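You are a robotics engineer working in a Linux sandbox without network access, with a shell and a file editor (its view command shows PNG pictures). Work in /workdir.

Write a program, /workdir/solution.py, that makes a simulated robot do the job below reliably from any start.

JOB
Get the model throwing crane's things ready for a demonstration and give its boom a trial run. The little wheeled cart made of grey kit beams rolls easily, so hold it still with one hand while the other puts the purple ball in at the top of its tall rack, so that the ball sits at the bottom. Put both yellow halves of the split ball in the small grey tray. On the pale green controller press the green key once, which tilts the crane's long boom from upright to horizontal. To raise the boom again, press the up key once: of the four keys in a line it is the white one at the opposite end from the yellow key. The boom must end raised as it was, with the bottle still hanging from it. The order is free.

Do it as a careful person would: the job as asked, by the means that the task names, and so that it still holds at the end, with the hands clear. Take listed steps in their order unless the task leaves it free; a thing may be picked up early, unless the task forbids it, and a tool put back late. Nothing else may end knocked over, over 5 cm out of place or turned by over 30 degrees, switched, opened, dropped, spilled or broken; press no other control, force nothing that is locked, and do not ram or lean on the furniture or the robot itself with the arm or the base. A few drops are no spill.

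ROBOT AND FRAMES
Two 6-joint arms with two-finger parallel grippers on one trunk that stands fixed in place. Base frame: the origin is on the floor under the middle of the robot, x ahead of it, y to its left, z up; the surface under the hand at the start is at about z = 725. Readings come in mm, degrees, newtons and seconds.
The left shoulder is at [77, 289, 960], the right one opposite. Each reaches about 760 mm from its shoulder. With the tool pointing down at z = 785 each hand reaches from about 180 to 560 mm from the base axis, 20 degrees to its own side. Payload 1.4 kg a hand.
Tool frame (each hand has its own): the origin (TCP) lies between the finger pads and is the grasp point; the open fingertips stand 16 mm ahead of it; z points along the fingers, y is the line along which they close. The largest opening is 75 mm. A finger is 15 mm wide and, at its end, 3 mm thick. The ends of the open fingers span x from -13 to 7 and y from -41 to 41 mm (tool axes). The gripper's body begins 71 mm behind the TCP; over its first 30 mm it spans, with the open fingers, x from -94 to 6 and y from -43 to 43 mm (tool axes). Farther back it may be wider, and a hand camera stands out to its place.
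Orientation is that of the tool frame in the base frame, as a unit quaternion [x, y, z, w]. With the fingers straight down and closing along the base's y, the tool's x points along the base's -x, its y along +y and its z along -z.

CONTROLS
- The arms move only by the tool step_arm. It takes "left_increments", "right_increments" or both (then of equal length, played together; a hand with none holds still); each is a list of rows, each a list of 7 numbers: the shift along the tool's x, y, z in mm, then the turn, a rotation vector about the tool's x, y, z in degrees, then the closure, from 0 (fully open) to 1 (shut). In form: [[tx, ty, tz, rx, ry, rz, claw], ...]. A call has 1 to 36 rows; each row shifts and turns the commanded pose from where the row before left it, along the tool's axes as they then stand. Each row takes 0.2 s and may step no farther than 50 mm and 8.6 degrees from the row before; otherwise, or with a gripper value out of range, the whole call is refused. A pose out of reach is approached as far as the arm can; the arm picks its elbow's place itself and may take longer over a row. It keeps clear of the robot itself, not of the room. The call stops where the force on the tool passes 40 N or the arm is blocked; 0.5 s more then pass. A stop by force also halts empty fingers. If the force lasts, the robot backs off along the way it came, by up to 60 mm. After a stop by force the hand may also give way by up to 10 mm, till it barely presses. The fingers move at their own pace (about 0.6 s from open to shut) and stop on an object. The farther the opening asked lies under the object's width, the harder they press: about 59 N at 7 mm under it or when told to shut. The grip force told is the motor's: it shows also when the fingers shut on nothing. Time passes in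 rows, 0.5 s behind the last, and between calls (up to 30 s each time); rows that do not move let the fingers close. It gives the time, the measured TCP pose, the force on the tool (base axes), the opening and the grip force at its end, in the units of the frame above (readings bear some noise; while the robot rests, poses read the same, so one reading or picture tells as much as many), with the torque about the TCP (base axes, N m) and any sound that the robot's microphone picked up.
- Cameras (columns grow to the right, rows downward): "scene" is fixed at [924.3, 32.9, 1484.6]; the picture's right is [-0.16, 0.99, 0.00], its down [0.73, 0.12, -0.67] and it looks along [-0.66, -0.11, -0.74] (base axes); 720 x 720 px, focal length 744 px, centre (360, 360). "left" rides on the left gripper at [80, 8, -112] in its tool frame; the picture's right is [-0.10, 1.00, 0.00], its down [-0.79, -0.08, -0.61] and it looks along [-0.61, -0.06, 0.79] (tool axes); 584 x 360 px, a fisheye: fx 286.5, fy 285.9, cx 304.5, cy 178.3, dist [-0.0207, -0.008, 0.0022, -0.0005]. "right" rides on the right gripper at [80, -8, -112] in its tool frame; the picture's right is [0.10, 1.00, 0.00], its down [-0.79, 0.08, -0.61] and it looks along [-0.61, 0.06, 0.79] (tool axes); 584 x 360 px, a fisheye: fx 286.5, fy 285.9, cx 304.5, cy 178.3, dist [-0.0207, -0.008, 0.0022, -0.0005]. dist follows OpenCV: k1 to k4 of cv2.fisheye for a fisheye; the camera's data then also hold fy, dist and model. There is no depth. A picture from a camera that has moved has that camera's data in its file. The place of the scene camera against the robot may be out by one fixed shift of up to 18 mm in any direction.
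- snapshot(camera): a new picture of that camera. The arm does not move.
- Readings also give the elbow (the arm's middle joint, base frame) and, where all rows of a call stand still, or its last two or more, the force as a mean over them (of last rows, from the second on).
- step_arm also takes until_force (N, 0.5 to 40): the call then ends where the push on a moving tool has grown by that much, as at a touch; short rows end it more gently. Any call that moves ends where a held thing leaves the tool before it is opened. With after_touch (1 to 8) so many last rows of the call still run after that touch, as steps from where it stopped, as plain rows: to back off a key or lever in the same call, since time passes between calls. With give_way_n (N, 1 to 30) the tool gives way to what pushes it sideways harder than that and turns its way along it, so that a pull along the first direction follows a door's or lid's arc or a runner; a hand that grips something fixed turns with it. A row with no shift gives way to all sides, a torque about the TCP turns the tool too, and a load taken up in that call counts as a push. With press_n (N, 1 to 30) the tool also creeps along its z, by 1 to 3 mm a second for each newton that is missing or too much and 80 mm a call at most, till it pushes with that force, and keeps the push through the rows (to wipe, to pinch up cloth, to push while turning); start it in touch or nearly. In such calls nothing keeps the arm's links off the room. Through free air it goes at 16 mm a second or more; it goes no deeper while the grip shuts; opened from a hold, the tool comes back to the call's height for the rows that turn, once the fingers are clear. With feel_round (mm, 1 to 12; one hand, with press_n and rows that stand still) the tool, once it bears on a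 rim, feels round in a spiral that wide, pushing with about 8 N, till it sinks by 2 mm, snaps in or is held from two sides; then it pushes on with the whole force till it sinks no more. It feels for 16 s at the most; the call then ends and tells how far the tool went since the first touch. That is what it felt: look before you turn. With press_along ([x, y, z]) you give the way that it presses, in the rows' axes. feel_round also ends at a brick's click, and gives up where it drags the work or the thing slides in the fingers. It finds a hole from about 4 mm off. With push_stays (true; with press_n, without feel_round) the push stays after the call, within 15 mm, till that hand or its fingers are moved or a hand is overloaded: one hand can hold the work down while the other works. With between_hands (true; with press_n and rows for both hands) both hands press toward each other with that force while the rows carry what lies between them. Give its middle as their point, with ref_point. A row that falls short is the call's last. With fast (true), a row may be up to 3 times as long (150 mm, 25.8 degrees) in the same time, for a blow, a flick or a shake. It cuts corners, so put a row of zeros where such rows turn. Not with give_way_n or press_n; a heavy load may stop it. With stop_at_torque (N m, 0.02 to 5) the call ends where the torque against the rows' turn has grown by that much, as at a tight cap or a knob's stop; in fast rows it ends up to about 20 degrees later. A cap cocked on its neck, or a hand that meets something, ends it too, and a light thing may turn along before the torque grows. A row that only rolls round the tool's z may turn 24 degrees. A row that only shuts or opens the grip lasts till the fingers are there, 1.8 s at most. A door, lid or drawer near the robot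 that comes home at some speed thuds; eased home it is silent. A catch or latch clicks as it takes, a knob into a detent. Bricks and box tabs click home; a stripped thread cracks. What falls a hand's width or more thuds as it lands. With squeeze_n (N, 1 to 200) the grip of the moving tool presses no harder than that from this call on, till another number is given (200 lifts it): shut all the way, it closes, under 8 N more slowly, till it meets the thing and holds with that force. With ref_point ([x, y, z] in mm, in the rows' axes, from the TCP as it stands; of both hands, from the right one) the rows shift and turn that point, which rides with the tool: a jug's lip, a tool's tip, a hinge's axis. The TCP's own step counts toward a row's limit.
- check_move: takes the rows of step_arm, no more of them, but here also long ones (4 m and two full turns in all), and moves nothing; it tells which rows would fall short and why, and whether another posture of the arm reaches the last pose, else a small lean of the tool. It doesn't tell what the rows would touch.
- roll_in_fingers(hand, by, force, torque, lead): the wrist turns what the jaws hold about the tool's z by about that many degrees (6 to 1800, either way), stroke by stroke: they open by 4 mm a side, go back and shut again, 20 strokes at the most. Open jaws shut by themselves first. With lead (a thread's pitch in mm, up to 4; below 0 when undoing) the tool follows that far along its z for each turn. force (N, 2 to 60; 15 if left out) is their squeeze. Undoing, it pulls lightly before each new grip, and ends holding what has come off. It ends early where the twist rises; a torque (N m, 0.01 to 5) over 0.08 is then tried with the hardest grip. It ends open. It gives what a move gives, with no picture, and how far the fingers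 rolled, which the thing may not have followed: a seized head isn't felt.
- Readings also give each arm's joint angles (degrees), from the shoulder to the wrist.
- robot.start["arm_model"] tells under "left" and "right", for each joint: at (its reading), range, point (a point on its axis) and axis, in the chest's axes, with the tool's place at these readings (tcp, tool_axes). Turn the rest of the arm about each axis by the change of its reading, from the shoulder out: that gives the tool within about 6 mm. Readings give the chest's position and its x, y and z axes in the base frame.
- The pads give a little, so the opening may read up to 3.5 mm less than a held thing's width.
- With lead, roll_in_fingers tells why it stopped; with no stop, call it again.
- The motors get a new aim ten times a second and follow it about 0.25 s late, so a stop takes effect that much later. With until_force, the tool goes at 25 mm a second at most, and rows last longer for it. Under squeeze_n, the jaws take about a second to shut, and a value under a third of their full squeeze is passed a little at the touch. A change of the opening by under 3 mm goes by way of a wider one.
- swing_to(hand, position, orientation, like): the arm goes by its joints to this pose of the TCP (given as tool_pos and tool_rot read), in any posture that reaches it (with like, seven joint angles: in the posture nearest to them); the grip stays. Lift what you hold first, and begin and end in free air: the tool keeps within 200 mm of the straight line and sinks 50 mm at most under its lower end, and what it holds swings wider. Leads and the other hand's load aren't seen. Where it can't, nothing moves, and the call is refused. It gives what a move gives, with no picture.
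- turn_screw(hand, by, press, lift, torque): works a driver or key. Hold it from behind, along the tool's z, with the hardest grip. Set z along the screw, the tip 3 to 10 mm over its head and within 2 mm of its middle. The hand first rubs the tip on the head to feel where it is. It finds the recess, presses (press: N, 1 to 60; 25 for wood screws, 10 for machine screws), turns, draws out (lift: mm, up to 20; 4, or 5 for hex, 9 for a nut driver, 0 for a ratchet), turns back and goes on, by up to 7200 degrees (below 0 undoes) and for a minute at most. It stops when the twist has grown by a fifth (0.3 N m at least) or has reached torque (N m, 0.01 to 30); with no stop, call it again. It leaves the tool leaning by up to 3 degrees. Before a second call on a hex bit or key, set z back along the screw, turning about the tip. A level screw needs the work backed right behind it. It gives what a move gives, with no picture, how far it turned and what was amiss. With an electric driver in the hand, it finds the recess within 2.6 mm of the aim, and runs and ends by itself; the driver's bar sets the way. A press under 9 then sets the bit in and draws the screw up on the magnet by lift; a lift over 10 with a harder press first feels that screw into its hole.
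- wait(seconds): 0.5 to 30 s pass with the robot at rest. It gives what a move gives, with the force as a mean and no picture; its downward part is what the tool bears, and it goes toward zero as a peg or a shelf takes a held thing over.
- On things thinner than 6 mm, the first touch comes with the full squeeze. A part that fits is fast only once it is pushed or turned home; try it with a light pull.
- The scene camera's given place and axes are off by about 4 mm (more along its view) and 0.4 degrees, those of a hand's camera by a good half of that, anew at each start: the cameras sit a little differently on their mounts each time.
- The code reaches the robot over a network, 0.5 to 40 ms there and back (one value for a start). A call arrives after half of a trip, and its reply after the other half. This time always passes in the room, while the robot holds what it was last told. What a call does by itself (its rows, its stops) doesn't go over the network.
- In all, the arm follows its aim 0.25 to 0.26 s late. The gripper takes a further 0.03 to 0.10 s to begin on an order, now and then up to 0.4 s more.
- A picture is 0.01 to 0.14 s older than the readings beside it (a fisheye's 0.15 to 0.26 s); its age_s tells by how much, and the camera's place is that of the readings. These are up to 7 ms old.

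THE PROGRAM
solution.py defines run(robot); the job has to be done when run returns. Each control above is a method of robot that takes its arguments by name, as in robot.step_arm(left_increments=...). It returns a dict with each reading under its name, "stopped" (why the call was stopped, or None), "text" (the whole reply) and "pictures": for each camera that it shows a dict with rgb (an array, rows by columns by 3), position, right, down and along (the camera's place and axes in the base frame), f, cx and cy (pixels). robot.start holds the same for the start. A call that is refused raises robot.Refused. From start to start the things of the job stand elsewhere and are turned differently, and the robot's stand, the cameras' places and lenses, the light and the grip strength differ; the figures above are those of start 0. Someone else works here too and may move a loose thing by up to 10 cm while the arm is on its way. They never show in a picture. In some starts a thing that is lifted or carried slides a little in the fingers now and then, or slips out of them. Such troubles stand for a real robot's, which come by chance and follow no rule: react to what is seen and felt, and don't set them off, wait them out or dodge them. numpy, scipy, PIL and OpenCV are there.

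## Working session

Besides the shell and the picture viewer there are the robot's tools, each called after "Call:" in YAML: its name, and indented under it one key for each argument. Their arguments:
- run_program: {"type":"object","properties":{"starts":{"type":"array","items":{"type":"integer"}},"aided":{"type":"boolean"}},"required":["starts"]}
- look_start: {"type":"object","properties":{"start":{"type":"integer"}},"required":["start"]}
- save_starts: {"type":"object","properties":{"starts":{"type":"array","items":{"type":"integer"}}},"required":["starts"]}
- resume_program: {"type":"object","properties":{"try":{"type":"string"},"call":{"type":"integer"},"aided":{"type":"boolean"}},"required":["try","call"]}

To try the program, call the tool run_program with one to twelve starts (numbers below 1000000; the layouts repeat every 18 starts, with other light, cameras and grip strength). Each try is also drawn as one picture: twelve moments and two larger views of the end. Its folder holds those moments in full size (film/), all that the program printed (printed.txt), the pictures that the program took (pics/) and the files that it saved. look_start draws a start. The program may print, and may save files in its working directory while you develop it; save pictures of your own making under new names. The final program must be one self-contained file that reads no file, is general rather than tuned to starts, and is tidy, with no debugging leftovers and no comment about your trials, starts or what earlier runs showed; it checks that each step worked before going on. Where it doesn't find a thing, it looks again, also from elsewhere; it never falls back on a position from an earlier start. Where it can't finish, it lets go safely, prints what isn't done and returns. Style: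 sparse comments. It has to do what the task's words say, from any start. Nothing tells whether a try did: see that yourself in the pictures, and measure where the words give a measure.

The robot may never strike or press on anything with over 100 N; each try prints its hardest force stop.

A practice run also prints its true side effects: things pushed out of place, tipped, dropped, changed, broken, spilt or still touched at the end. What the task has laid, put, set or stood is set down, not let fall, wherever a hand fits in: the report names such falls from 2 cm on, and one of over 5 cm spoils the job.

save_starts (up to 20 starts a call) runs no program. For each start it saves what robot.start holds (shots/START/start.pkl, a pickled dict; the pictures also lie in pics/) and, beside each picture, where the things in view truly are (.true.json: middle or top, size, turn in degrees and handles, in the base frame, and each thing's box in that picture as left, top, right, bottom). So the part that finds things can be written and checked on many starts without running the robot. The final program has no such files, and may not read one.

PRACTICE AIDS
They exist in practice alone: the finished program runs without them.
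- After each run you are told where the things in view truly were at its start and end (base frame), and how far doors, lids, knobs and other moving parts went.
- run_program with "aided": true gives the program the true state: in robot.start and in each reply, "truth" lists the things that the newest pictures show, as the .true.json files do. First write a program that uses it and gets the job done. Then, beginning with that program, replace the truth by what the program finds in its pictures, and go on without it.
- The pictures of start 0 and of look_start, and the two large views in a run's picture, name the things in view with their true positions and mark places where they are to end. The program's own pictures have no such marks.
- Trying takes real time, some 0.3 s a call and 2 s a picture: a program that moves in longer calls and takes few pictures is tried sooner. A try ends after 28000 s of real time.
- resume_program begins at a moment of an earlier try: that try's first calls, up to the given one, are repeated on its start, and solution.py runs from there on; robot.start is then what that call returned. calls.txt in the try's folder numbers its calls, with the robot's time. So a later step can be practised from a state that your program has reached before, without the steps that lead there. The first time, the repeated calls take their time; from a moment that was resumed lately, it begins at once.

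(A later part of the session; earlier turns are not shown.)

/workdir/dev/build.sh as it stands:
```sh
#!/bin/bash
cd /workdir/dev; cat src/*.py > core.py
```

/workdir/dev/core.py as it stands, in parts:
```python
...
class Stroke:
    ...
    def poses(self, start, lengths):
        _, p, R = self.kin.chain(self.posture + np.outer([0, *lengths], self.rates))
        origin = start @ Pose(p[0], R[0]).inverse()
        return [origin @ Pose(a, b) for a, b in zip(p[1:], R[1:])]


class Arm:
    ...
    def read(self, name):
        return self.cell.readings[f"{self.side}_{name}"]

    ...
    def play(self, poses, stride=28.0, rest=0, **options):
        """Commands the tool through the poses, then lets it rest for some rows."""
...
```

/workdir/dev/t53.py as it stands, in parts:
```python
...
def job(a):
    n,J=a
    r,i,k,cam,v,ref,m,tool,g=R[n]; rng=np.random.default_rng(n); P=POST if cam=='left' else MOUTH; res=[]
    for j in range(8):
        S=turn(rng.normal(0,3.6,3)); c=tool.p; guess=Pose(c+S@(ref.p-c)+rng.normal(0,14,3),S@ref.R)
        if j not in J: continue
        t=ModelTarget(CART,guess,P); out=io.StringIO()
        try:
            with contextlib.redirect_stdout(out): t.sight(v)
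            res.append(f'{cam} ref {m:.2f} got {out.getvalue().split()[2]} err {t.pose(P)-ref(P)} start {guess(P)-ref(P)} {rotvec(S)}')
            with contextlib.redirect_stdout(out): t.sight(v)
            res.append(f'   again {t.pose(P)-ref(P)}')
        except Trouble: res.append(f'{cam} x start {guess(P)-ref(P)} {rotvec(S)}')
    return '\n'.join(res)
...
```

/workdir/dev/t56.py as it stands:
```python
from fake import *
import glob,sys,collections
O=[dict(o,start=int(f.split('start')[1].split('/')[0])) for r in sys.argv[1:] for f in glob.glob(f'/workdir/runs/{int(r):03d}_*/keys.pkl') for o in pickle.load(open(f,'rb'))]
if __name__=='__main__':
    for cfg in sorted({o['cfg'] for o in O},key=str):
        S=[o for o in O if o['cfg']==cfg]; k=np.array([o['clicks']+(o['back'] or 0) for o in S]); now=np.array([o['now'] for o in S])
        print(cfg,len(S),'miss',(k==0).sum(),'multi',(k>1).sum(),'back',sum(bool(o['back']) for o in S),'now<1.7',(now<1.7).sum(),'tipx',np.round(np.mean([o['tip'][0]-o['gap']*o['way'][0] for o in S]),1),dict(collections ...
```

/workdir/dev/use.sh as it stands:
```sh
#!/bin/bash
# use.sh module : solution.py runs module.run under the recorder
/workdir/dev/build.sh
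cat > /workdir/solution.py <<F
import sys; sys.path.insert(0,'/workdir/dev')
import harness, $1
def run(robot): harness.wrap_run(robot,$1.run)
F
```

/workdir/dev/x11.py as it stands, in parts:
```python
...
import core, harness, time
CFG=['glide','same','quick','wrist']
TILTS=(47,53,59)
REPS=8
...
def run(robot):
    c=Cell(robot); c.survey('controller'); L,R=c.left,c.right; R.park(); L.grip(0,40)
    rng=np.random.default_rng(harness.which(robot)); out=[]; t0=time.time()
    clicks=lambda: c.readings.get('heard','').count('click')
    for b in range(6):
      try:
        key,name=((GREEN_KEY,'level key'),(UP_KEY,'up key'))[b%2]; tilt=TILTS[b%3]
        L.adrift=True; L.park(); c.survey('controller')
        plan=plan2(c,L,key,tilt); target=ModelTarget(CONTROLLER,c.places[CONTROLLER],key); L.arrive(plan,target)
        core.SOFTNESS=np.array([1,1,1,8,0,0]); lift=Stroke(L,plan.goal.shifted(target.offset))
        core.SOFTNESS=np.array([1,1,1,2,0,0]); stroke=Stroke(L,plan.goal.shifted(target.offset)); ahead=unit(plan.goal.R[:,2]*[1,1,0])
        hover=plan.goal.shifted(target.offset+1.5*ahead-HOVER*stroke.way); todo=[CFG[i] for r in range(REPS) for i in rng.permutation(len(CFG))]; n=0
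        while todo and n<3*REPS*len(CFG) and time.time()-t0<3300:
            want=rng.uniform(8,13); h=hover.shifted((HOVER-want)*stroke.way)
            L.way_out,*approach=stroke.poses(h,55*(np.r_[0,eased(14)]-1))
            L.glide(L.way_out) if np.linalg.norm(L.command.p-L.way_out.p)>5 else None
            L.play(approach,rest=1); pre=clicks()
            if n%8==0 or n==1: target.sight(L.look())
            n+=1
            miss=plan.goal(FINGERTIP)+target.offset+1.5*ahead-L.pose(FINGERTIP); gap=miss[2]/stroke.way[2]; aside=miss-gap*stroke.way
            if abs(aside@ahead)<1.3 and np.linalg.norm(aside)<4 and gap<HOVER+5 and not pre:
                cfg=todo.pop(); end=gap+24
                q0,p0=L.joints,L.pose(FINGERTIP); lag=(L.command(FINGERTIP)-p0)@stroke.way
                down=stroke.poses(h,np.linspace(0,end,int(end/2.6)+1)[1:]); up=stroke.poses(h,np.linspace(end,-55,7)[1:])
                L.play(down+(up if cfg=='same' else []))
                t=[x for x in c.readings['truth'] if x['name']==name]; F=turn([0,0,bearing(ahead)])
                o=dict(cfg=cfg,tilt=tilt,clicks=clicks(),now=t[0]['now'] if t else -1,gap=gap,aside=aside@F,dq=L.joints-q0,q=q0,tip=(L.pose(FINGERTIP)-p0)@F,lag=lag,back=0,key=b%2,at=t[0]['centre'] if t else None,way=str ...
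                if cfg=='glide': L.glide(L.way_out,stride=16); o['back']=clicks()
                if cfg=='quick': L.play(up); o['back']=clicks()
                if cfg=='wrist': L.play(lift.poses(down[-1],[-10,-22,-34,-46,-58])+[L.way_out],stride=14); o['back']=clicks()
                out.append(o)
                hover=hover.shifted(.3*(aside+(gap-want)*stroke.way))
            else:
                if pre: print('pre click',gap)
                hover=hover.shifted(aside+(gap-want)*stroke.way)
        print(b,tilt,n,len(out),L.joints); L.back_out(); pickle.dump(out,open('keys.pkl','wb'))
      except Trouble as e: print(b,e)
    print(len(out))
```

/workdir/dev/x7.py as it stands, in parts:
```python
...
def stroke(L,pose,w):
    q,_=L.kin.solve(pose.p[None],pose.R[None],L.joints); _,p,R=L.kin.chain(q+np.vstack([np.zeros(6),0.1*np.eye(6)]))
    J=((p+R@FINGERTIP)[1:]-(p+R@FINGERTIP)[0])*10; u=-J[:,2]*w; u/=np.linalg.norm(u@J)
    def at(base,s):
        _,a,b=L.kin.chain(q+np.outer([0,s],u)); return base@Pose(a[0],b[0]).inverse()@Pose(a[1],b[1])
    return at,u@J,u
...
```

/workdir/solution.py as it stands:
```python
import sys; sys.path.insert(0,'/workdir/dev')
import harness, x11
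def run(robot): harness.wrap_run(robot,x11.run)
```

Call:
run_program:
  starts: [303,304,306,312,313,307]
  aided: true

```text
start 303: the program ran to its end; ended at 1870 s after 651 calls; force stops 0; side effects: none; picture: runs/031_start303/film.png
truly, at the start (base frame, mm): ball cart middle [362.0, -216.0, 834.0], turned -118.0 degrees; plastic ball middle [518.0, -301.0, 751.0], turned 158.0 degrees; cart ball rack top [352.0, -217.0, 770.0], turned -118.0 degrees; half of a split ball middle [498.0, 123.0, 738.0], turned 9.0 degrees; grey scrap tray top [445.0, -4.0, 728.0], turned -42.0 degrees; half of a split ball middle [502.0, -106.0, 738.0], turned -135.0 degrees; level key middle [640.0, -41.0, 770.0], slid to -0.0 (shut 0.0, open 2.0); up key middle [652.0, -18.0, 770.0], slid to -0.0 (shut 0.0, open 2.0); ball gate middle [325.0, -199.0, 781.0], turned to 0.0 degrees (shut 0.0, open 95.0); cart lamp key middle [412.0, -243.0, 796.0], slid to -0.0 (shut 0.0, open 2.0); cart wheel middle [362.0, -292.0, 753.0], turned to 0.0 degrees (shut 0.0, open 360.0); cart front wheel middle [274.0, -229.0, 736.0], turned to 0.0 degrees (shut 0.0, open 360.0); cart wheel middle [425.0, -174.0, 753.0], turned to 0.0 degrees (shut 0.0, open 360.0); cart front wheel middle [325.0, -135.0, 736.0], turned to 0.0 degrees (shut 0.0, open 360.0); scrap tray middle [445.0, -4.0, 742.0], turned -42.0 degrees; printer front flap middle [279.0, -527.0, 935.0], turned to -0.0 degrees (shut 0.0, open 88.0)
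truly, at the end (base frame, mm): ball cart middle [362.0, -216.0, 834.0], turned -118.0 degrees; plastic ball middle [518.0, -301.0, 751.0], turned 158.0 degrees; half of a split ball middle [498.0, 123.0, 738.0], turned 9.0 degrees; grey scrap tray top [445.0, -4.0, 728.0], turned -42.0 degrees; half of a split ball middle [502.0, -106.0, 738.0], turned -135.0 degrees; level key middle [640.0, -41.0, 770.0], slid to -0.0 (shut 0.0, open 2.0); up key middle [653.0, -18.0, 770.0], slid to -0.0 (shut 0.0, open 2.0); controller power key middle [681.0, -33.0, 770.0], slid to -0.0 (shut 0.0, open 2.0); crane controller middle [643.0, -60.0, 747.0], turned -119.0 degrees; winch motor cable middle [627.0, 81.0, 744.0]; winch motor pinion middle [682.0, 98.0, 775.0], turned to -3.7 degrees (shut 0.0, open 360.0); boom catch middle [773.0, 27.0, 787.0], turned to -0.0 degrees (shut 0.0, open 20.0); catch motor cable middle [697.0, -143.0, 731.0]; angle sensor cable middle [587.0, 112.0, 811.0]; winch crank middle [738.0, 99.0, 773.0], turned to -2.5 degrees (shut 0.0, open 360.0); winch string middle [751.0, 80.0, 946.0]
truly, parts that move: level key slides from 0 (shut) to 2 (open) mm: -0 at the start, -0 to 2 on the way, -0 at the end; up key slides from 0 (shut) to 2 (open) mm: -0 at the start, -0 to 2 on the way, -0 at the end; ball gate turns from 0 (shut) to 95 (open) degrees: 0 at the start, 0 to 0 on the way, 0 at the end; cart lamp key slides from 0 (shut) to 2 (open) mm: -0 at the start, -0 to -0 on the way, -0 at the end; cart wheel turns from 0 (shut) to 360 (open) degrees: 0 at the start, 0 to 0 on the way, 0 at the end; cart front wheel turns from 0 (shut) to 360 (open) degrees: 0 at the start, 0 to 0 on the way, 0 at the end; cart wheel turns from 0 (shut)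 to 360 (open) degrees: 0 at the start, 0 to 0 on the way, 0 at the end; cart front wheel turns from 0 (shut) to 360 (open) degrees: 0 at the start, 0 to 0 on the way, 0 at the end
2 None ['heard: click']
  !! 646 None ['heard: click']
  !! 649 None ['heard: click']
5 59 37 192 [ 39.8  66.3  64.9 -11.6 115.6 -74. ]
192
real 2220

start 304: the program ran to its end; ended at 1952 s after 688 calls; force stops 0; side effects: none; picture: runs/031_start304/film.png
truly, at the start (base frame, mm): ball cart middle [389.0, -108.0, 834.0], turned -105.0 degrees; plastic ball middle [547.0, -298.0, 751.0], turned 109.0 degrees; cart ball rack top [379.0, -112.0, 770.0], turned -105.0 degrees; half of a split ball middle [532.0, 178.0, 738.0], turned 44.0 degrees; grey scrap tray top [431.0, 78.0, 728.0], turned -135.0 degrees; half of a split ball middle [502.0, -35.0, 738.0], turned -135.0 degrees; level key middle [640.0, 30.0, 770.0], slid to -0.0 (shut 0.0, open 2.0); up key middle [652.0, 52.0, 770.0], slid to -0.0 (shut 0.0, open 2.0); ball gate middle [348.0, -101.0, 781.0], turned to 0.0 degrees (shut 0.0, open 95.0); cart lamp key middle [443.0, -123.0, 796.0], slid to -0.0 (shut 0.0, open 2.0); cart wheel middle [406.0, -182.0, 753.0], turned to 0.0 degrees (shut 0.0, open 360.0); cart front wheel middle [306.0, -142.0, 736.0], turned to 0.0 degrees (shut 0.0, open 360.0); printer front flap middle [279.0, -456.0, 935.0], turned to -0.0 degrees (shut 0.0, open 88.0); scrap tray middle [431.0, 78.0, 742.0], turned -135.0 degrees; cart wheel middle [440.0, -53.0, 753.0], turned to 0.0 degrees (shut 0.0, open 360.0); cart front wheel middle [334.0, -38.0, 736.0], turned to 0.0 degrees (shut 0.0, open 360.0)
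truly, at the end (base frame, mm): ball cart middle [389.0, -108.0, 834.0], turned -105.0 degrees; plastic ball middle [547.0, -298.0, 751.0], turned 109.0 degrees; cart ball rack top [379.0, -112.0, 770.0], turned -105.0 degrees; half of a split ball middle [532.0, 178.0, 738.0], turned 44.0 degrees; grey scrap tray top [431.0, 78.0, 728.0], turned -135.0 degrees; half of a split ball middle [502.0, -35.0, 738.0], turned -135.0 degrees; level key middle [640.0, 30.0, 770.0], slid to -0.0 (shut 0.0, open 2.0); up key middle [653.0, 53.0, 770.0], slid to -0.0 (shut 0.0, open 2.0); controller power key middle [681.0, 37.0, 770.0], slid to -0.0 (shut 0.0, open 2.0); arm key middle [627.0, 7.0, 770.0], slid to -0.0 (shut 0.0, open 2.0); crane controller middle [643.0, 11.0, 747.0], turned -119.0 degrees; throw key middle [614.0, -16.0, 770.0], slid to -0.0 (shut 0.0, open 2.0); winch motor cable middle [627.0, 152.0, 744.0]; winch motor pinion middle [682.0, 169.0, 775.0], turned to -3.5 degrees (shut 0.0, open 360.0); boom catch middle [773.0, 97.0, 787.0], turned to -0.0 degrees (shut 0.0, open 20.0); catch motor cable middle [697.0, -72.0, 731.0]
truly, parts that move: level key slides from 0 (shut) to 2 (open) mm: -0 at the start, -0 to 2 on the way, -0 at the end; up key slides from 0 (shut) to 2 (open) mm: -0 at the start, -0 to 2 on the way, -0 at the end; ball gate turns from 0 (shut) to 95 (open) degrees: 0 at the start, 0 to 0 on the way, 0 at the end; cart lamp key slides from 0 (shut) to 2 (open) mm: -0 at the start, -0 to -0 on the way, -0 at the end; cart wheel turns from 0 (shut) to 360 (open) degrees: 0 at the start, 0 to 0 on the way, 0 at the end; cart front wheel turns from 0 (shut) to 360 (open) degrees: 0 at the start, 0 to 0 on the way, 0 at the end;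 printer front flap turns from 0 (shut) to 88 (open) degrees: -0 at the start, -0 to -0 on the way, -0 at the end; cart wheel turns from 0 (shut) to 360 (open) degrees: 0 at the start, 0 to 0 on the way, 0 at the end
  8.4] [-3.1 -3.5  1.4]
  !! 684 None ['heard: click']
  !! 687 None ['heard: click']
5 59 34 192 [ 32.4  61.   80.3 -23.1 110.6 -76.3]
192
real 2280

start 306: the program ran to its end; ended at 1936 s after 666 calls; force stops 0; side effects: none; picture: runs/031_start306/film.png
truly, at the start (base frame, mm): ball cart middle [323.0, -133.0, 834.0], turned -87.0 degrees; plastic ball middle [499.0, -235.0, 751.0], turned -77.0 degrees; cart ball rack top [315.0, -140.0, 770.0], turned -87.0 degrees; half of a split ball middle [525.0, 155.0, 738.0], turned -55.0 degrees; grey scrap tray top [431.0, 78.0, 728.0], turned -135.0 degrees; half of a split ball middle [502.0, -35.0, 738.0], turned -135.0 degrees; level key middle [640.0, 30.0, 770.0], slid to -0.0 (shut 0.0, open 2.0); up key middle [652.0, 52.0, 770.0], slid to -0.0 (shut 0.0, open 2.0); cart lamp key middle [379.0, -131.0, 796.0], slid to -0.0 (shut 0.0, open 2.0); ball gate middle [282.0, -139.0, 781.0], turned to 0.0 degrees (shut 0.0, open 95.0); cart wheel middle [362.0, -198.0, 753.0], turned to 0.0 degrees (shut 0.0, open 360.0); cart wheel middle [355.0, -65.0, 753.0], turned to 0.0 degrees (shut 0.0, open 360.0); cart front wheel middle [254.0, -190.0, 736.0], turned to 0.0 degrees (shut 0.0, open 360.0); scrap tray middle [431.0, 78.0, 742.0], turned -135.0 degrees; cart front wheel middle [249.0, -83.0, 736.0], turned to 0.0 degrees (shut 0.0, open 360.0); printer front flap middle [279.0, -456.0, 935.0], turned to -0.0 degrees (shut 0.0, open 88.0)
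truly, at the end (base frame, mm): ball cart middle [323.0, -133.0, 834.0], turned -87.0 degrees; plastic ball middle [499.0, -235.0, 751.0], turned -77.0 degrees; cart ball rack top [315.0, -140.0, 770.0], turned -87.0 degrees; half of a split ball middle [525.0, 155.0, 738.0], turned -55.0 degrees; grey scrap tray top [431.0, 78.0, 728.0], turned -135.0 degrees; half of a split ball middle [502.0, -35.0, 738.0], turned -135.0 degrees; level key middle [640.0, 30.0, 770.0], slid to -0.0 (shut 0.0, open 2.0); up key middle [653.0, 53.0, 770.0], slid to -0.0 (shut 0.0, open 2.0); controller power key middle [681.0, 37.0, 770.0], slid to -0.0 (shut 0.0, open 2.0); arm key middle [627.0, 7.0, 770.0], slid to -0.0 (shut 0.0, open 2.0); crane controller middle [643.0, 11.0, 747.0], turned -119.0 degrees; throw key middle [614.0, -16.0, 770.0], slid to -0.0 (shut 0.0, open 2.0); boom catch middle [773.0, 97.0, 787.0], turned to -0.0 degrees (shut 0.0, open 20.0); winch motor cable middle [627.0, 152.0, 744.0]; winch motor pinion middle [682.0, 169.0, 775.0], turned to -4.0 degrees (shut 0.0, open 360.0); catch motor cable middle [697.0, -72.0, 731.0]
truly, parts that move: level key slides from 0 (shut) to 2 (open) mm: -0 at the start, -0 to 2 on the way, -0 at the end; up key slides from 0 (shut) to 2 (open) mm: -0 at the start, -0 to 2 on the way, -0 at the end; cart lamp key slides from 0 (shut) to 2 (open) mm: -0 at the start, -0 to -0 on the way, -0 at the end; ball gate turns from 0 (shut) to 95 (open) degrees: 0 at the start, 0 to 0 on the way, 0 at the end; cart wheel turns from 0 (shut) to 360 (open) degrees: 0 at the start, 0 to 0 on the way, 0 at the end; cart wheel turns from 0 (shut) to 360 (open) degrees: 0 at the start, 0 to 0 on the way, 0 at the end; cart front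 wheel turns from 0 (shut) to 360 (open) degrees: 0 at the start, 0 to 0 on the way, 0 at the end; cart front wheel turns from 0 (shut) to 360 (open) degrees: 0 at the start, 0 to 0 on the way, 0 at the end
['heard: click, click']
  !! 662 None ['heard: click']
  !! 665 None ['heard: click']
5 59 38 192 [ 33.9  61.1  76.9 -18.2 115.3 -74.5]
192
real 2196

start 312: the program ran to its end; ended at 1933 s after 673 calls; force stops 0; side effects: none; picture: runs/031_start312/film.png
truly, at the start (base frame, mm): ball cart middle [389.0, -38.0, 834.0], turned -105.0 degrees; plastic ball middle [532.0, -138.0, 751.0], turned -172.0 degrees; cart ball rack top [379.0, -41.0, 770.0], turned -105.0 degrees; half of a split ball middle [534.0, 231.0, 738.0], turned -139.0 degrees; grey scrap tray top [434.0, 171.0, 728.0], turned 41.0 degrees; half of a split ball middle [502.0, 35.0, 738.0], turned -135.0 degrees; level key middle [639.0, 100.0, 770.0], slid to -0.0 (shut 0.0, open 2.0); up key middle [652.0, 123.0, 770.0], slid to -0.0 (shut 0.0, open 2.0); ball gate middle [348.0, -30.0, 781.0], turned to 0.0 degrees (shut 0.0, open 95.0); cart lamp key middle [443.0, -52.0, 796.0], slid to -0.0 (shut 0.0, open 2.0); cart wheel middle [406.0, -112.0, 753.0], turned to 0.0 degrees (shut 0.0, open 360.0); cart front wheel middle [306.0, -71.0, 736.0], turned to 0.0 degrees (shut 0.0, open 360.0); cart front wheel middle [334.0, 33.0, 736.0], turned to 0.0 degrees (shut 0.0, open 360.0); cart wheel middle [440.0, 18.0, 753.0], turned to 0.0 degrees (shut 0.0, open 360.0); printer front flap middle [280.0, -385.0, 935.0], turned to -0.0 degrees (shut 0.0, open 88.0); scrap tray middle [434.0, 171.0, 742.0], turned 41.0 degrees
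truly, at the end (base frame, mm): ball cart middle [389.0, -38.0, 834.0], turned -105.0 degrees; plastic ball middle [532.0, -138.0, 751.0], turned -172.0 degrees; cart ball rack top [379.0, -41.0, 770.0], turned -105.0 degrees; half of a split ball middle [534.0, 231.0, 738.0], turned -139.0 degrees; grey scrap tray top [434.0, 171.0, 728.0], turned 41.0 degrees; half of a split ball middle [502.0, 35.0, 738.0], turned -135.0 degrees; level key middle [640.0, 101.0, 770.0], slid to -0.0 (shut 0.0, open 2.0); up key middle [652.0, 124.0, 770.0], slid to -0.0 (shut 0.0, open 2.0); controller power key middle [680.0, 108.0, 770.0], slid to -0.0 (shut 0.0, open 2.0); arm key middle [627.0, 77.0, 770.0], slid to -0.0 (shut 0.0, open 2.0); crane controller middle [643.0, 82.0, 747.0], turned -119.0 degrees; throw key middle [614.0, 55.0, 770.0], slid to -0.0 (shut 0.0, open 2.0); winch motor cable middle [627.0, 223.0, 744.0]; winch motor pinion middle [682.0, 240.0, 775.0], turned to -3.2 degrees (shut 0.0, open 360.0); boom catch middle [773.0, 168.0, 787.0], turned to -0.0 degrees (shut 0.0, open 20.0); catch motor cable middle [697.0, -1.0, 731.0]
truly, parts that move: level key slides from 0 (shut) to 2 (open) mm: -0 at the start, -0 to 2 on the way, -0 at the end; up key slides from 0 (shut) to 2 (open) mm: -0 at the start, -0 to 2 on the way, -0 at the end; ball gate turns from 0 (shut) to 95 (open) degrees: 0 at the start, 0 to 0 on the way, 0 at the end; cart lamp key slides from 0 (shut) to 2 (open) mm: -0 at the start, -0 to -0 on the way, -0 at the end; cart wheel turns from 0 (shut) to 360 (open) degrees: 0 at the start, 0 to 0 on the way, 0 at the end; cart front wheel turns from 0 (shut) to 360 (open) degrees: 0 at the start, 0 to 0 on the way, 0 at the end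; cart front wheel turns from 0 (shut) to 360 (open) degrees: 0 at the start, 0 to 0 on the way, 0 at the end; cart wheel turns from 0 (shut) to 360 (open) degrees: 0 at the start, 0 to 0 on the way, 0 at the end
6 None ['heard: click']
  !! 669 None ['heard: click']
  !! 672 None ['heard: click']
5 59 36 192 [ 25.3  55.9  92.4 -30.9 104.1 -81.6]
192
real 2276

start 313: the program ran to its end; ended at 1930 s after 680 calls; force stops 0; side effects: none; picture: runs/031_start313/film.png
truly, at the start (base frame, mm): ball cart middle [341.0, -168.0, 834.0], turned -122.0 degrees; plastic ball middle [519.0, -266.0, 751.0], turned 3.0 degrees; cart ball rack top [330.0, -168.0, 770.0], turned -122.0 degrees; half of a split ball middle [515.0, 120.0, 738.0], turned -113.0 degrees; grey scrap tray top [404.0, 61.0, 728.0], turned -21.0 degrees; half of a split ball middle [488.0, -107.0, 738.0], turned 11.0 degrees; level key middle [604.0, -6.0, 770.0], slid to -0.0 (shut 0.0, open 2.0); up key middle [617.0, 17.0, 770.0], slid to -0.0 (shut 0.0, open 2.0); ball gate middle [304.0, -149.0, 781.0], turned to 0.0 degrees (shut 0.0, open 95.0); cart lamp key middle [388.0, -198.0, 796.0], slid to -0.0 (shut 0.0, open 2.0); scrap tray middle [404.0, 61.0, 742.0], turned -21.0 degrees; cart wheel middle [335.0, -244.0, 753.0], turned to 0.0 degrees (shut 0.0, open 360.0); cart front wheel middle [252.0, -175.0, 736.0], turned to 0.0 degrees (shut 0.0, open 360.0); cart wheel middle [406.0, -130.0, 753.0], turned to 0.0 degrees (shut 0.0, open 360.0); cart front wheel middle [309.0, -85.0, 736.0], turned to 0.0 degrees (shut 0.0, open 360.0); angle sensor cable middle [551.0, 147.0, 810.0]
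truly, at the end (base frame, mm): ball cart middle [341.0, -168.0, 834.0], turned -122.0 degrees; plastic ball middle [519.0, -266.0, 751.0], turned 3.0 degrees; cart ball rack top [330.0, -168.0, 770.0], turned -122.0 degrees; half of a split ball middle [515.0, 120.0, 738.0], turned -113.0 degrees; grey scrap tray top [404.0, 61.0, 728.0], turned -21.0 degrees; half of a split ball middle [488.0, -107.0, 738.0], turned 11.0 degrees; level key middle [605.0, -5.0, 770.0], slid to -0.0 (shut 0.0, open 2.0); up key middle [617.0, 18.0, 770.0], slid to -0.0 (shut 0.0, open 2.0); controller power key middle [645.0, 2.0, 770.0], slid to -0.0 (shut 0.0, open 2.0); arm key middle [592.0, -29.0, 770.0], slid to -0.0 (shut 0.0, open 2.0); crane controller middle [608.0, -24.0, 747.0], turned -119.0 degrees; throw key middle [579.0, -51.0, 770.0], slid to -0.0 (shut 0.0, open 2.0); winch motor cable middle [592.0, 117.0, 744.0]; winch motor pinion middle [647.0, 133.0, 775.0], turned to -3.5 degrees (shut 0.0, open 360.0); boom catch middle [738.0, 62.0, 787.0], turned to -0.0 degrees (shut 0.0, open 20.0); catch motor cable middle [662.0, -107.0, 731.0]
truly, parts that move: level key slides from 0 (shut) to 2 (open) mm: -0 at the start, -0 to 2 on the way, -0 at the end; up key slides from 0 (shut) to 2 (open) mm: -0 at the start, -0 to 2 on the way, -0 at the end; ball gate turns from 0 (shut) to 95 (open) degrees: 0 at the start, 0 to 0 on the way, 0 at the end; cart lamp key slides from 0 (shut) to 2 (open) mm: -0 at the start, -0 to -0 on the way, -0 at the end; cart wheel turns from 0 (shut) to 360 (open) degrees: 0 at the start, 0 to 0 on the way, 0 at the end; cart front wheel turns from 0 (shut) to 360 (open) degrees: 0 at the start, 0 to 0 on the way, 0 at the end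; cart wheel turns from 0 (shut) to 360 (open) degrees: 0 at the start, 0 to 0 on the way, 0 at the end; cart front wheel turns from 0 (shut) to 360 (open) degrees: 0 at the start, 0 to 0 on the way, 0 at the end
 15.1] [-2.3 -4.3 -1.2]
  !! 675 None ['heard: click']
  !! 678 None ['heard: click']
5 59 35 192 [ 38.8  58.8  82.  -20.4 116.7 -72.6]
192
real 2229

start 307: the program ran to its end; ended at 1864 s after 648 calls; force stops 0; side effects: none; picture: runs/031_start307/film.png
truly, at the start (base frame, mm): ball cart middle [424.0, -144.0, 834.0], turned -105.0 degrees; plastic ball middle [589.0, -303.0, 751.0], turned 25.0 degrees; cart ball rack top [414.0, -147.0, 770.0], turned -105.0 degrees; half of a split ball middle [550.0, 150.0, 738.0], turned 45.0 degrees; grey scrap tray top [483.0, 53.0, 728.0], turned -69.0 degrees; half of a split ball middle [551.0, -88.0, 738.0], turned 39.0 degrees; level key middle [675.0, -6.0, 770.0], slid to -0.0 (shut 0.0, open 2.0); up key middle [687.0, 17.0, 770.0], slid to -0.0 (shut 0.0, open 2.0); ball gate middle [384.0, -136.0, 781.0], turned to 0.0 degrees (shut 0.0, open 95.0); cart front wheel middle [341.0, -177.0, 736.0], turned to 0.0 degrees (shut 0.0, open 360.0); scrap tray middle [483.0, 53.0, 742.0], turned -69.0 degrees; cart lamp key middle [479.0, -158.0, 796.0], slid to -0.0 (shut 0.0, open 2.0); cart front wheel middle [369.0, -74.0, 736.0], turned to 0.0 degrees (shut 0.0, open 360.0); cart wheel middle [441.0, -218.0, 753.0], turned to 0.0 degrees (shut 0.0, open 360.0); printer front flap middle [315.0, -491.0, 935.0], turned to -0.0 degrees (shut 0.0, open 88.0); cart wheel middle [476.0, -88.0, 753.0], turned to 0.0 degrees (shut 0.0, open 360.0)
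truly, at the end (base frame, mm): ball cart middle [424.0, -144.0, 834.0], turned -105.0 degrees; plastic ball middle [589.0, -303.0, 751.0], turned 25.0 degrees; cart ball rack top [414.0, -147.0, 770.0], turned -105.0 degrees; half of a split ball middle [550.0, 150.0, 738.0], turned 45.0 degrees; grey scrap tray top [483.0, 53.0, 728.0], turned -69.0 degrees; half of a split ball middle [551.0, -88.0, 738.0], turned 39.0 degrees; level key middle [676.0, -5.0, 770.0], slid to -0.0 (shut 0.0, open 2.0); up key middle [688.0, 17.0, 770.0], slid to -0.0 (shut 0.0, open 2.0); controller power key middle [716.0, 2.0, 770.0], slid to -0.0 (shut 0.0, open 2.0); crane controller middle [679.0, -24.0, 747.0], turned -119.0 degrees; winch motor cable middle [662.0, 117.0, 744.0]; winch motor pinion middle [717.0, 133.0, 775.0], turned to -3.8 degrees (shut 0.0, open 360.0); boom catch middle [809.0, 62.0, 787.0], turned to -0.0 degrees (shut 0.0, open 20.0); catch motor cable middle [733.0, -107.0, 731.0]; angle sensor cable middle [622.0, 148.0, 811.0]; winch crank middle [773.0, 135.0, 773.0], turned to -2.6 degrees (shut 0.0, open 360.0)
truly, parts that move: level key slides from 0 (shut) to 2 (open) mm: -0 at the start, -0 to 2 on the way, -0 at the end; up key slides from 0 (shut) to 2 (open) mm: -0 at the start, -0 to 2 on the way, -0 at the end; ball gate turns from 0 (shut) to 95 (open) degrees: 0 at the start, 0 to 0 on the way, 0 at the end; cart front wheel turns from 0 (shut) to 360 (open) degrees: 0 at the start, 0 to 0 on the way, 0 at the end; cart lamp key slides from 0 (shut) to 2 (open) mm: -0 at the start, -0 to -0 on the way, -0 at the end; cart front wheel turns from 0 (shut) to 360 (open) degrees: 0 at the start, 0 to 0 on the way, 0 at the end; cart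 wheel turns from 0 (shut) to 360 (open) degrees: 0 at the start, 0 to 0 on the way, 0 at the end; printer front flap turns from 0 (shut) to 88 (open) degrees: -0 at the start, -0 to -0 on the way, -0 at the end
 13.2] [-3.8 -3.7  1.1]
  !! 643 None ['heard: click']
  !! 646 None ['heard: click']
5 59 34 192 [ 33.8  70.3  58.8 -10.6 110.4 -76.7]
192
real 2102
```

```bash
cd /workdir/dev; cat > t60.py <<'F'
from t56 import *
for o in O: o['n']=o['clicks']+o['back']
row=lambda S: f"{sum(o['n']==0 for o in S)}m {sum(o['clicks']>1 for o in S)}+{sum(o['back']>0 for o in S)}/{len(S)}".ljust(14)
cfgs=sorted({o['cfg'] for o in O}); tilts=sorted({o['tilt'] for o in O})
print(' '*8,tilts)
for c in cfgs: print(str(c).ljust(8),*[row([o for o in O if o['cfg']==c and o['tilt']==t]) for t in tilts],'|',row([o for o in O if o['cfg']==c]))
print('all     ',*[row([o for o in O if o['tilt']==t]) for t in tilts])
for s in sorted({o['start'] for o in O}):
    print(s,end=' ')
    for t in tilts:
        for k in (0,1):
            S=[o for o in O if o['start']==s and o['key']==k and o['tilt']==t]
            if S: print(f"e{np.mean([o['q'][2] for o in S]):.0f} w{np.mean([o['q'][3] for o in S]):.0f}".ljust(9),row(S)[:10],end='|')
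    print()
for o in O:
    if o['n']!=1: print(o['start'],o['cfg'],o['tilt'],o['key'],o['clicks'],o['back'],'gap',round(o['gap'],1),o['aside'][:2],'lag',round(o['lag'],1),'tip',o['tip'],'dq',o['dq'])
F
python3 t60.py 31
```

```text
         [47, 53, 59]
glide    0m 0+5/96      0m 3+0/96      0m 3+0/96      | 0m 6+5/288    
quick    0m 0+4/96      0m 2+0/96      0m 3+0/96      | 0m 5+4/288    
same     0m 2+0/96      0m 4+0/96      0m 3+0/96      | 0m 9+0/288    
wrist    0m 0+13/96     0m 0+0/96      0m 0+0/96      | 0m 0+13/288   
all      0m 2+22/384    0m 9+0/384     0m 9+0/384    
303 e56 w10   0m 1+2/32 |e51 w13   0m 0+2/32 |e66 w-3   0m 3+0/32 |e57 w4    0m 1+0/32 |e69 w-13  0m 1+0/32 |e65 w-10  0m 0+0/32 |
304 e76 w-3   0m 0+1/32 |e72 w-0   0m 0+2/32 |e85 w-17  0m 1+0/32 |e75 w-9   0m 1+0/32 |e87 w-26  0m 2+0/32 |e81 w-21  0m 0+0/32 |
306 e77 w-3   0m 0+0/32 |e69 w4    0m 0+3/32 |e84 w-15  0m 0+0/32 |e77 w-9   0m 0+0/32 |e87 w-24  0m 0+0/32 |e79 w-17  0m 1+0/32 |
307 e55 w8    0m 0+3/32 |e49 w12   0m 1+1/32 |e64 w-5   0m 1+0/32 |e57 w-0   0m 1+0/32 |e66 w-15  0m 0+0/32 |e60 w-9   0m 1+0/32 |
312 e88 w-9   0m 0+3/32 |e85 w-7   0m 0+0/32 |e95 w-23  0m 0+0/32 |e88 w-17  0m 0+0/32 |e99 w-35  0m 0+0/32 |e93 w-29  0m 0+0/32 |
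313 e78 w-2   0m 0+4/32 |e73 w1    0m 0+1/32 |e87 w-16  0m 1+0/32 |e80 w-10  0m 0+0/32 |e90 w-26  0m 2+0/32 |e82 w-19  0m 2+0/32 |
306 wrist 47 1 1 1 gap 15.0 [0.3 0.4] lag 14.2 tip [ -6.    1.6 -15.7] dq [ 0.1  1.1  0.8 -0.5  0.2 -0.2]
306 wrist 47 1 1 1 gap 9.2 [0.2 1. ] lag 10.2 tip [ -3.7   0.7 -10.4] dq [ 0.1  0.7  0.7 -0.7  0.1  0.1]
306 wrist 47 1 1 1 gap 11.0 [0.5 0.3] lag 11.6 tip [ -3.2   0.5 -11.5] dq [ 0.1  0.8  0.8 -1.   0.1  0. ]
306 glide 59 1 2 0 gap 8.7 [-1.3  0.1] lag 9.5 tip [-2.4  1.2 -8.2] dq [ 0.   0.7  0.5 -0.8  0.3 -0.1]
304 wrist 47 0 1 1 gap 6.4 [-0.3  0.2] lag 9.1 tip [-2.7  0.7 -7.2] dq [ 0.   0.5  0.3 -0.2  0.   0. ]
304 quick 53 1 2 0 gap 7.2 [-0.6 -0.6] lag 10.7 tip [-1.4  1.4 -6.8] dq [-0.1  0.6  0.5 -1.2  0.  -0.3]
304 quick 59 0 2 0 gap 11.8 [1.2 0. ] lag 11.8 tip [ -4.1   1.7 -11.1] dq [-0.1  0.9  0.5 -0.4  0.  -0.3]
304 glide 59 0 2 0 gap 9.7 [0.7 0.5] lag 12.9 tip [-3.9  1.1 -9.1] dq [ 0.   0.8  0.8 -1.1  0.  -0.2]
304 wrist 47 1 1 1 gap 9.5 [ 0.1 -0.5] lag 3.5 tip [-3.   1.3 -9.8] dq [ 0.   0.8  0.4 -0.3  0.  -0.2]
304 wrist 47 1 1 1 gap 10.9 [-0.6 -1.4] lag 0.0 tip [ -4.5   2.1 -11.2] dq [ 0.   0.7  0.4  0.2  0.1 -0.1]
304 same 53 0 2 0 gap 8.0 [1.1 0.3] lag 10.0 tip [11.4 -0.4 23.9] dq [-0.1 -1.3 -0.7 -1.6 -0.3 -0.2]
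303 wrist 47 0 1 1 gap 9.7 [ 0.9 -0.8] lag 8.5 tip [ -3.2   1.1 -11.8] dq [ 0.1  1.   0.2  0.   0.1 -0.1]
303 glide 47 0 1 1 gap 11.6 [ 1.  -0.5] lag 6.8 tip [ -4.7   2.7 -13.6] dq [ 0.   1.   0.2  0.3  0.2 -0.1]
303 same 47 0 2 0 gap 12.9 [ 0.9 -1.3] lag 9.5 tip [12.2 -5.4 25.7] dq [ 0.1 -0.7 -2.4 -0.5  0.  -0.2]
303 same 53 1 2 0 gap 8.0 [ 0.4 -0.4] lag 3.5 tip [10.7 -5.3 29.7] dq [-0.1 -1.4 -1.4 -1.1  0.1  0. ]
303 same 59 0 2 0 gap 11.9 [-0.6 -0. ] lag 19.5 tip [ 9.  -3.3 24. ] dq [ 0.  -1.2 -0.9 -1.3  0.1 -0.3]
303 wrist 47 1 1 1 gap 12.9 [-0.4 -0.9] lag 12.8 tip [ -3.6   1.3 -13.6] dq [ 0.   0.8  0.7 -0.4 -0.1  0.1]
303 quick 47 1 1 1 gap 11.4 [-0.5 -0.7] lag 12.9 tip [ -3.9   1.4 -12.9] dq [ 0.1  0.8  0.8 -0.5  0.1 -0.1]
303 same 53 0 2 0 gap 13.3 [-0.3  0.1] lag 11.9 tip [ 9.5 -1.  25.6] dq [-0.1 -1.4 -0.6 -1.4  0.3 -0.2]
303 same 53 0 2 0 gap 12.0 [0.4 0.8] lag 9.8 tip [10.4 -2.9 24.8] dq [ 0.  -1.1 -0.9 -1.6  0.2 -0.4]
303 glide 53 0 2 0 gap 10.8 [0.2 0.1] lag 10.9 tip [ -2.9   1.4 -11.7] dq [ 0.   0.9  0.8 -1.1  0.3 -0.1]
307 glide 47 0 1 1 gap 9.2 [-0.8  0.5] lag 10.4 tip [ -2.8   0.  -11.1] dq [ 0.   1.  -0.1  0.4  0.  -0.1]
307 glide 47 0 1 1 gap 4.1 [-0.7 -0.5] lag 6.8 tip [-1.4 -0.6 -5.7] dq [ 0.   0.6  0.  -0.2 -0.1  0. ]
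307 wrist 47 0 1 1 gap 9.8 [ 0.  -1.3] lag 9.9 tip [ -3.9   0.5 -11. ] dq [ 0.   0.6  0.7 -0.3  0.   0. ]
307 glide 53 1 2 0 gap 9.7 [-0.2 -0.2] lag 10.1 tip [ -2.2   0.8 -10.7] dq [ 0.   0.9  0.3 -0.7  0.3  0. ]
307 glide 47 1 1 1 gap 8.7 [-0.1  0.4] lag 6.7 tip [ -2.7  -0.  -10.2] dq [0.  0.8 0.1 0.  0.  0. ]
307 same 47 1 2 0 gap 15.1 [0.  0.8] lag 16.0 tip [11.2 -0.7 23.3] dq [-0.1 -0.4 -2.1 -0.5  0.1  0. ]
307 glide 53 0 2 0 gap 13.4 [-0.9 -2. ] lag 15.3 tip [ -4.4   0.3 -14.8] dq [ 0.1  1.1  0.5 -0.5  0.2  0. ]
307 quick 59 1 2 0 gap 10.4 [ 0.7 -0.9] lag 17.5 tip [ -2.8   1.1 -10.5] dq [ 0.1  0.8  0.7 -1.3  0.2 -0.4]
312 wrist 47 0 1 1 gap 13.1 [0.1 0.2] lag 15.9 tip [ -5.7   0.  -13.5] dq [ 0.   0.9  1.  -1.  -0.1 -0.2]
312 wrist 47 0 1 1 gap 9.4 [ 0.1 -0. ] lag 12.9 tip [ -4.3  -0.9 -10.3] dq [ 0.1  0.8  0.8 -0.9  0.1 -0.1]
312 quick 47 0 1 1 gap 7.9 [-0.7  0.1] lag 15.4 tip [-3.4  0.6 -9.4] dq [ 0.   0.8  0.8 -1.2 -0.1 -0.2]
313 quick 47 0 1 1 gap 9.6 [ 0.6 -1.5] lag 5.2 tip [ -3.5   1.  -11.5] dq [ 0.1  1.2 -0.3  0.5  0.2 -0.2]
313 glide 47 0 1 1 gap 12.0 [-0.9 -1.2] lag 4.4 tip [ -5.4   1.5 -13.8] dq [ 0.1  1.   0.3  0.3  0.1 -0.2]
313 wrist 47 0 1 1 gap 7.5 [0.6 0. ] lag -2.0 tip [-2.6  0.7 -9. ] dq [ 0.1  0.8  0.4 -0.7  0.1 -0.4]
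313 quick 47 0 1 1 gap 5.3 [ 1.3 -0.8] lag -6.1 tip [-1.   0.7 -7.1] dq [ 0.   0.8  0.1 -0.5  0.  -0.2]
313 same 59 0 2 0 gap 11.1 [-1.2 -1.1] lag 6.5 tip [12.1 -3.4 25.4] dq [-0.1 -1.1 -1.4 -1.3 -0.1 -0.3]
313 quick 59 0 2 0 gap 6.9 [ 0.5 -0.9] lag 2.0 tip [-2.3  1.8 -7.9] dq [ 0.   1.   0.3 -1.   0.3 -0.4]
313 wrist 47 1 1 1 gap 14.9 [ 0.  -0.4] lag 8.8 tip [ -4.7   3.1 -15.5] dq [ 0.   1.3  0.6 -0.5  0.3 -0.1]
313 quick 53 0 2 0 gap 8.0 [-1.3 -1.3] lag 10.5 tip [-3.   1.4 -9.7] dq [ 0.1  1.   0.4 -1.1  0.5 -0.1]
313 same 59 1 2 0 gap 7.9 [-0.2 -0.9] lag 9.4 tip [11.  -8.6 28. ] dq [ 0.2 -1.3 -1.6 -1.4  0.3  0.2]
313 glide 59 1 2 0 gap 7.7 [ 0.6 -2. ] lag 7.8 tip [-2.7  2.2 -8.6] dq [ 0.1  0.9  0.7 -1.2  0.5 -0.7]
```

```bash
cd /workdir/dev; cat > t61.py <<'F'
from t56 import *
def feat(o): return dict(gap=o['gap'],ax=o['aside'][0],ay=o['aside'][1],lag=o['lag'],dsh=o['dq'][1],del_=o['dq'][2],dwr=o['dq'][3],d5=o['dq'][4],tipx=o['tip'][0]-o['gap']*o['way'][0],tipy=o['tip'][1],over=-o['tip'][2]+o['gap']*o['way'][2],elb=o['q'][2],wr=o['q'][3],wayx=10*o['way'][0],now=o['now'])
for name,S,ev in (('stroke 53/59',[o for o in O if o['tilt']>50 and o['cfg']!='same'],lambda o:o['clicks']>1),('back 47',[o for o in O if o['tilt']<50 and o['cfg']!='same'],lambda o:o['back']>0)):
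  print(name); F=[feat(o) for o in S]; m=np.array([ev(o) for o in S])
  for k in F[0]:
    x=np.array([f[k] for f in F]); qs=np.quantile(x,[0,.2,.4,.6,.8,1]); idx=np.clip(np.searchsorted(qs,x,'right')-1,0,4)
    print(' ',k.ljust(5),qs,[int(m[idx==j].sum()) for j in range(5)])
F
python3 t61.py 31
```

```text
stroke 53/59
  gap   [ 4.4  8.5  9.6 10.8 12.1 15.5] [4, 1, 3, 2, 1]
  ax    [-1.3 -0.6 -0.2  0.1  0.5  1.3] [3, 1, 1, 2, 4]
  ay    [-3.5 -1.1 -0.6 -0.2  0.4  2.3] [3, 2, 1, 4, 1]
  lag   [-0.5  8.  10.  11.3 12.8 23.8] [2, 1, 4, 1, 3]
  dsh   [0.4 0.8 0.9 0.9 1.  1.4] [2, 2, 1, 3, 3]
  del_  [-0.2  0.3  0.5  0.6  0.7  1.3] [2, 1, 4, 1, 3]
  dwr   [-2.  -1.1 -0.9 -0.8 -0.6  0. ] [3, 4, 1, 1, 2]
  d5    [-0.2  0.   0.1  0.2  0.4  0.8] [0, 3, 0, 6, 2]
  tipx  [-1.1  0.4  0.7  1.   1.3  2.6] [3, 3, 2, 2, 1]
  tipy  [-1.1  0.5  1.2  1.7  2.4  4.7] [1, 3, 5, 2, 0]
  over  [-0.9  0.3  0.8  1.2  1.6  2.5] [3, 2, 0, 0, 6]
  elb   [55.3 65.2 77.1 84.2 87.9 99.8] [3, 2, 2, 3, 1]
  wr    [-35.5 -23.7 -16.9 -13.   -8.6   4.8] [3, 2, 1, 1, 4]
  wayx  [-4.5 -4.2 -3.9 -3.8 -3.5 -3.2] [0, 4, 2, 4, 1]
  now   [1.5 2.  2.  2.  2.  2. ] [0, 0, 0, 0, 11]
back 47
  gap   [ 4.1  7.9  9.6 11.1 12.3 15.3] [5, 6, 4, 3, 4]
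  ax    [-1.3 -0.5 -0.1  0.2  0.6  1.3] [5, 3, 6, 4, 4]
  ay    [-2.5 -0.9 -0.4  0.   0.5  2. ] [4, 8, 2, 7, 1]
  lag   [-6.1  7.   9.  10.7 12.7 18.1] [9, 2, 4, 1, 6]
  dsh   [0.4 0.7 0.8 0.9 1.  1.3] [3, 2, 9, 1, 7]
  del_  [-0.3  0.3  0.5  0.6  0.8  1.4] [7, 5, 1, 3, 6]
  dwr   [-1.5 -0.8 -0.6 -0.4 -0.2  0.5] [4, 2, 5, 4, 7]
  d5    [-0.2  0.   0.   0.1  0.2  0.7] [4, 0, 6, 8, 4]
  tipx  [-1.2 -0.1  0.3  0.5  0.8  2.1] [5, 5, 4, 3, 5]
  tipy  [-1.   0.2  0.6  1.   1.4  3.1] [5, 2, 5, 4, 6]
  over  [0.7 1.7 2.  2.3 2.5 3.1] [4, 5, 4, 4, 5]
  elb   [47.2 54.5 69.1 75.4 77.9 89. ] [3, 8, 3, 2, 6]
  wr    [-10.5  -3.2  -1.8   3.4  10.1  14.3] [4, 4, 3, 8, 3]
  wayx  [-4.6 -4.3 -4.1 -3.9 -3.8 -3.5] [3, 1, 7, 6, 5]
  now   [1.7 2.  2.  2.  2.  2. ] [1, 0, 0, 0, 21]
```

```bash
cd /workdir/dev; python3 - <<'F'
s=open('x11.py').read()
s=s.replace("CFG=['glide','same','quick','wrist']","CFG=[(v,d) for v in (2.6,4,6,9) for d in (24,30)]").replace("TILTS=(47,53,59)","TILTS=(53,53,57,57)").replace("REPS=8","REPS=5")
s=s.replace("range(6):","range(8):").replace("TILTS[b%3]","TILTS[b%4]").replace("<3300","<4800")
s=s.replace("cfg=todo.pop(); end=gap+24","cfg=v,d=todo.pop(); end=gap+d")
s=s.replace("down=stroke.poses(h,np.linspace(0,end,int(end/2.6)+1)[1:]); up=stroke.poses(h,np.linspace(end,-55,7)[1:])","steps=np.r_[np.ones(int(round(end/v))-1),.65,.35]; down=stroke.poses(h,end*np.cumsum(steps)/steps.sum())")
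s=s.replace("L.play(down+(up if cfg=='same' else []))","L.play(down)")
s=s.replace("if cfg=='glide': L.glide","L.glide")
s='\n'.join(l for l in s.split('\n') if "cfg=='quick'" not in l and "cfg=='wrist'" not in l)
open('x12.py','w').write(s)
F
python3 -m py_compile x12.py; sed -n 25,42p x12.py; ./use.sh x12
```

```text
            want=rng.uniform(8,13); h=hover.shifted((HOVER-want)*stroke.way)
            L.way_out,*approach=stroke.poses(h,55*(np.r_[0,eased(14)]-1))
            L.glide(L.way_out) if np.linalg.norm(L.command.p-L.way_out.p)>5 else None
            L.play(approach,rest=1); pre=clicks()
            if n%8==0 or n==1: target.sight(L.look())
            n+=1
            miss=plan.goal(FINGERTIP)+target.offset+1.5*ahead-L.pose(FINGERTIP); gap=miss[2]/stroke.way[2]; aside=miss-gap*stroke.way
            if abs(aside@ahead)<1.3 and np.linalg.norm(aside)<4 and gap<HOVER+5 and not pre:
                cfg=v,d=todo.pop(); end=gap+d
                q0,p0=L.joints,L.pose(FINGERTIP); lag=(L.command(FINGERTIP)-p0)@stroke.way
                steps=np.r_[np.ones(int(round(end/v))-1),.65,.35]; down=stroke.poses(h,end*np.cumsum(steps)/steps.sum())
                L.play(down)
                t=[x for x in c.readings['truth'] if x['name']==name]; F=turn([0,0,bearing(ahead)])
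                o=dict(cfg=cfg,tilt=tilt,clicks=clicks(),now=t[0]['now'] if t else -1,gap=gap,aside=aside@F,dq=L.joints-q0,q=q0,tip=(L.pose(FINGERTIP)-p0)@F,lag=lag,back=0,key=b%2,at=t[0]['centre'] if t else None,way=stroke.way@F)
                L.glide(L.way_out,stride=16); o['back']=clicks()
                out.append(o)
                hover=hover.shifted(.3*(aside+(gap-want)*stroke.way))
            else:
```

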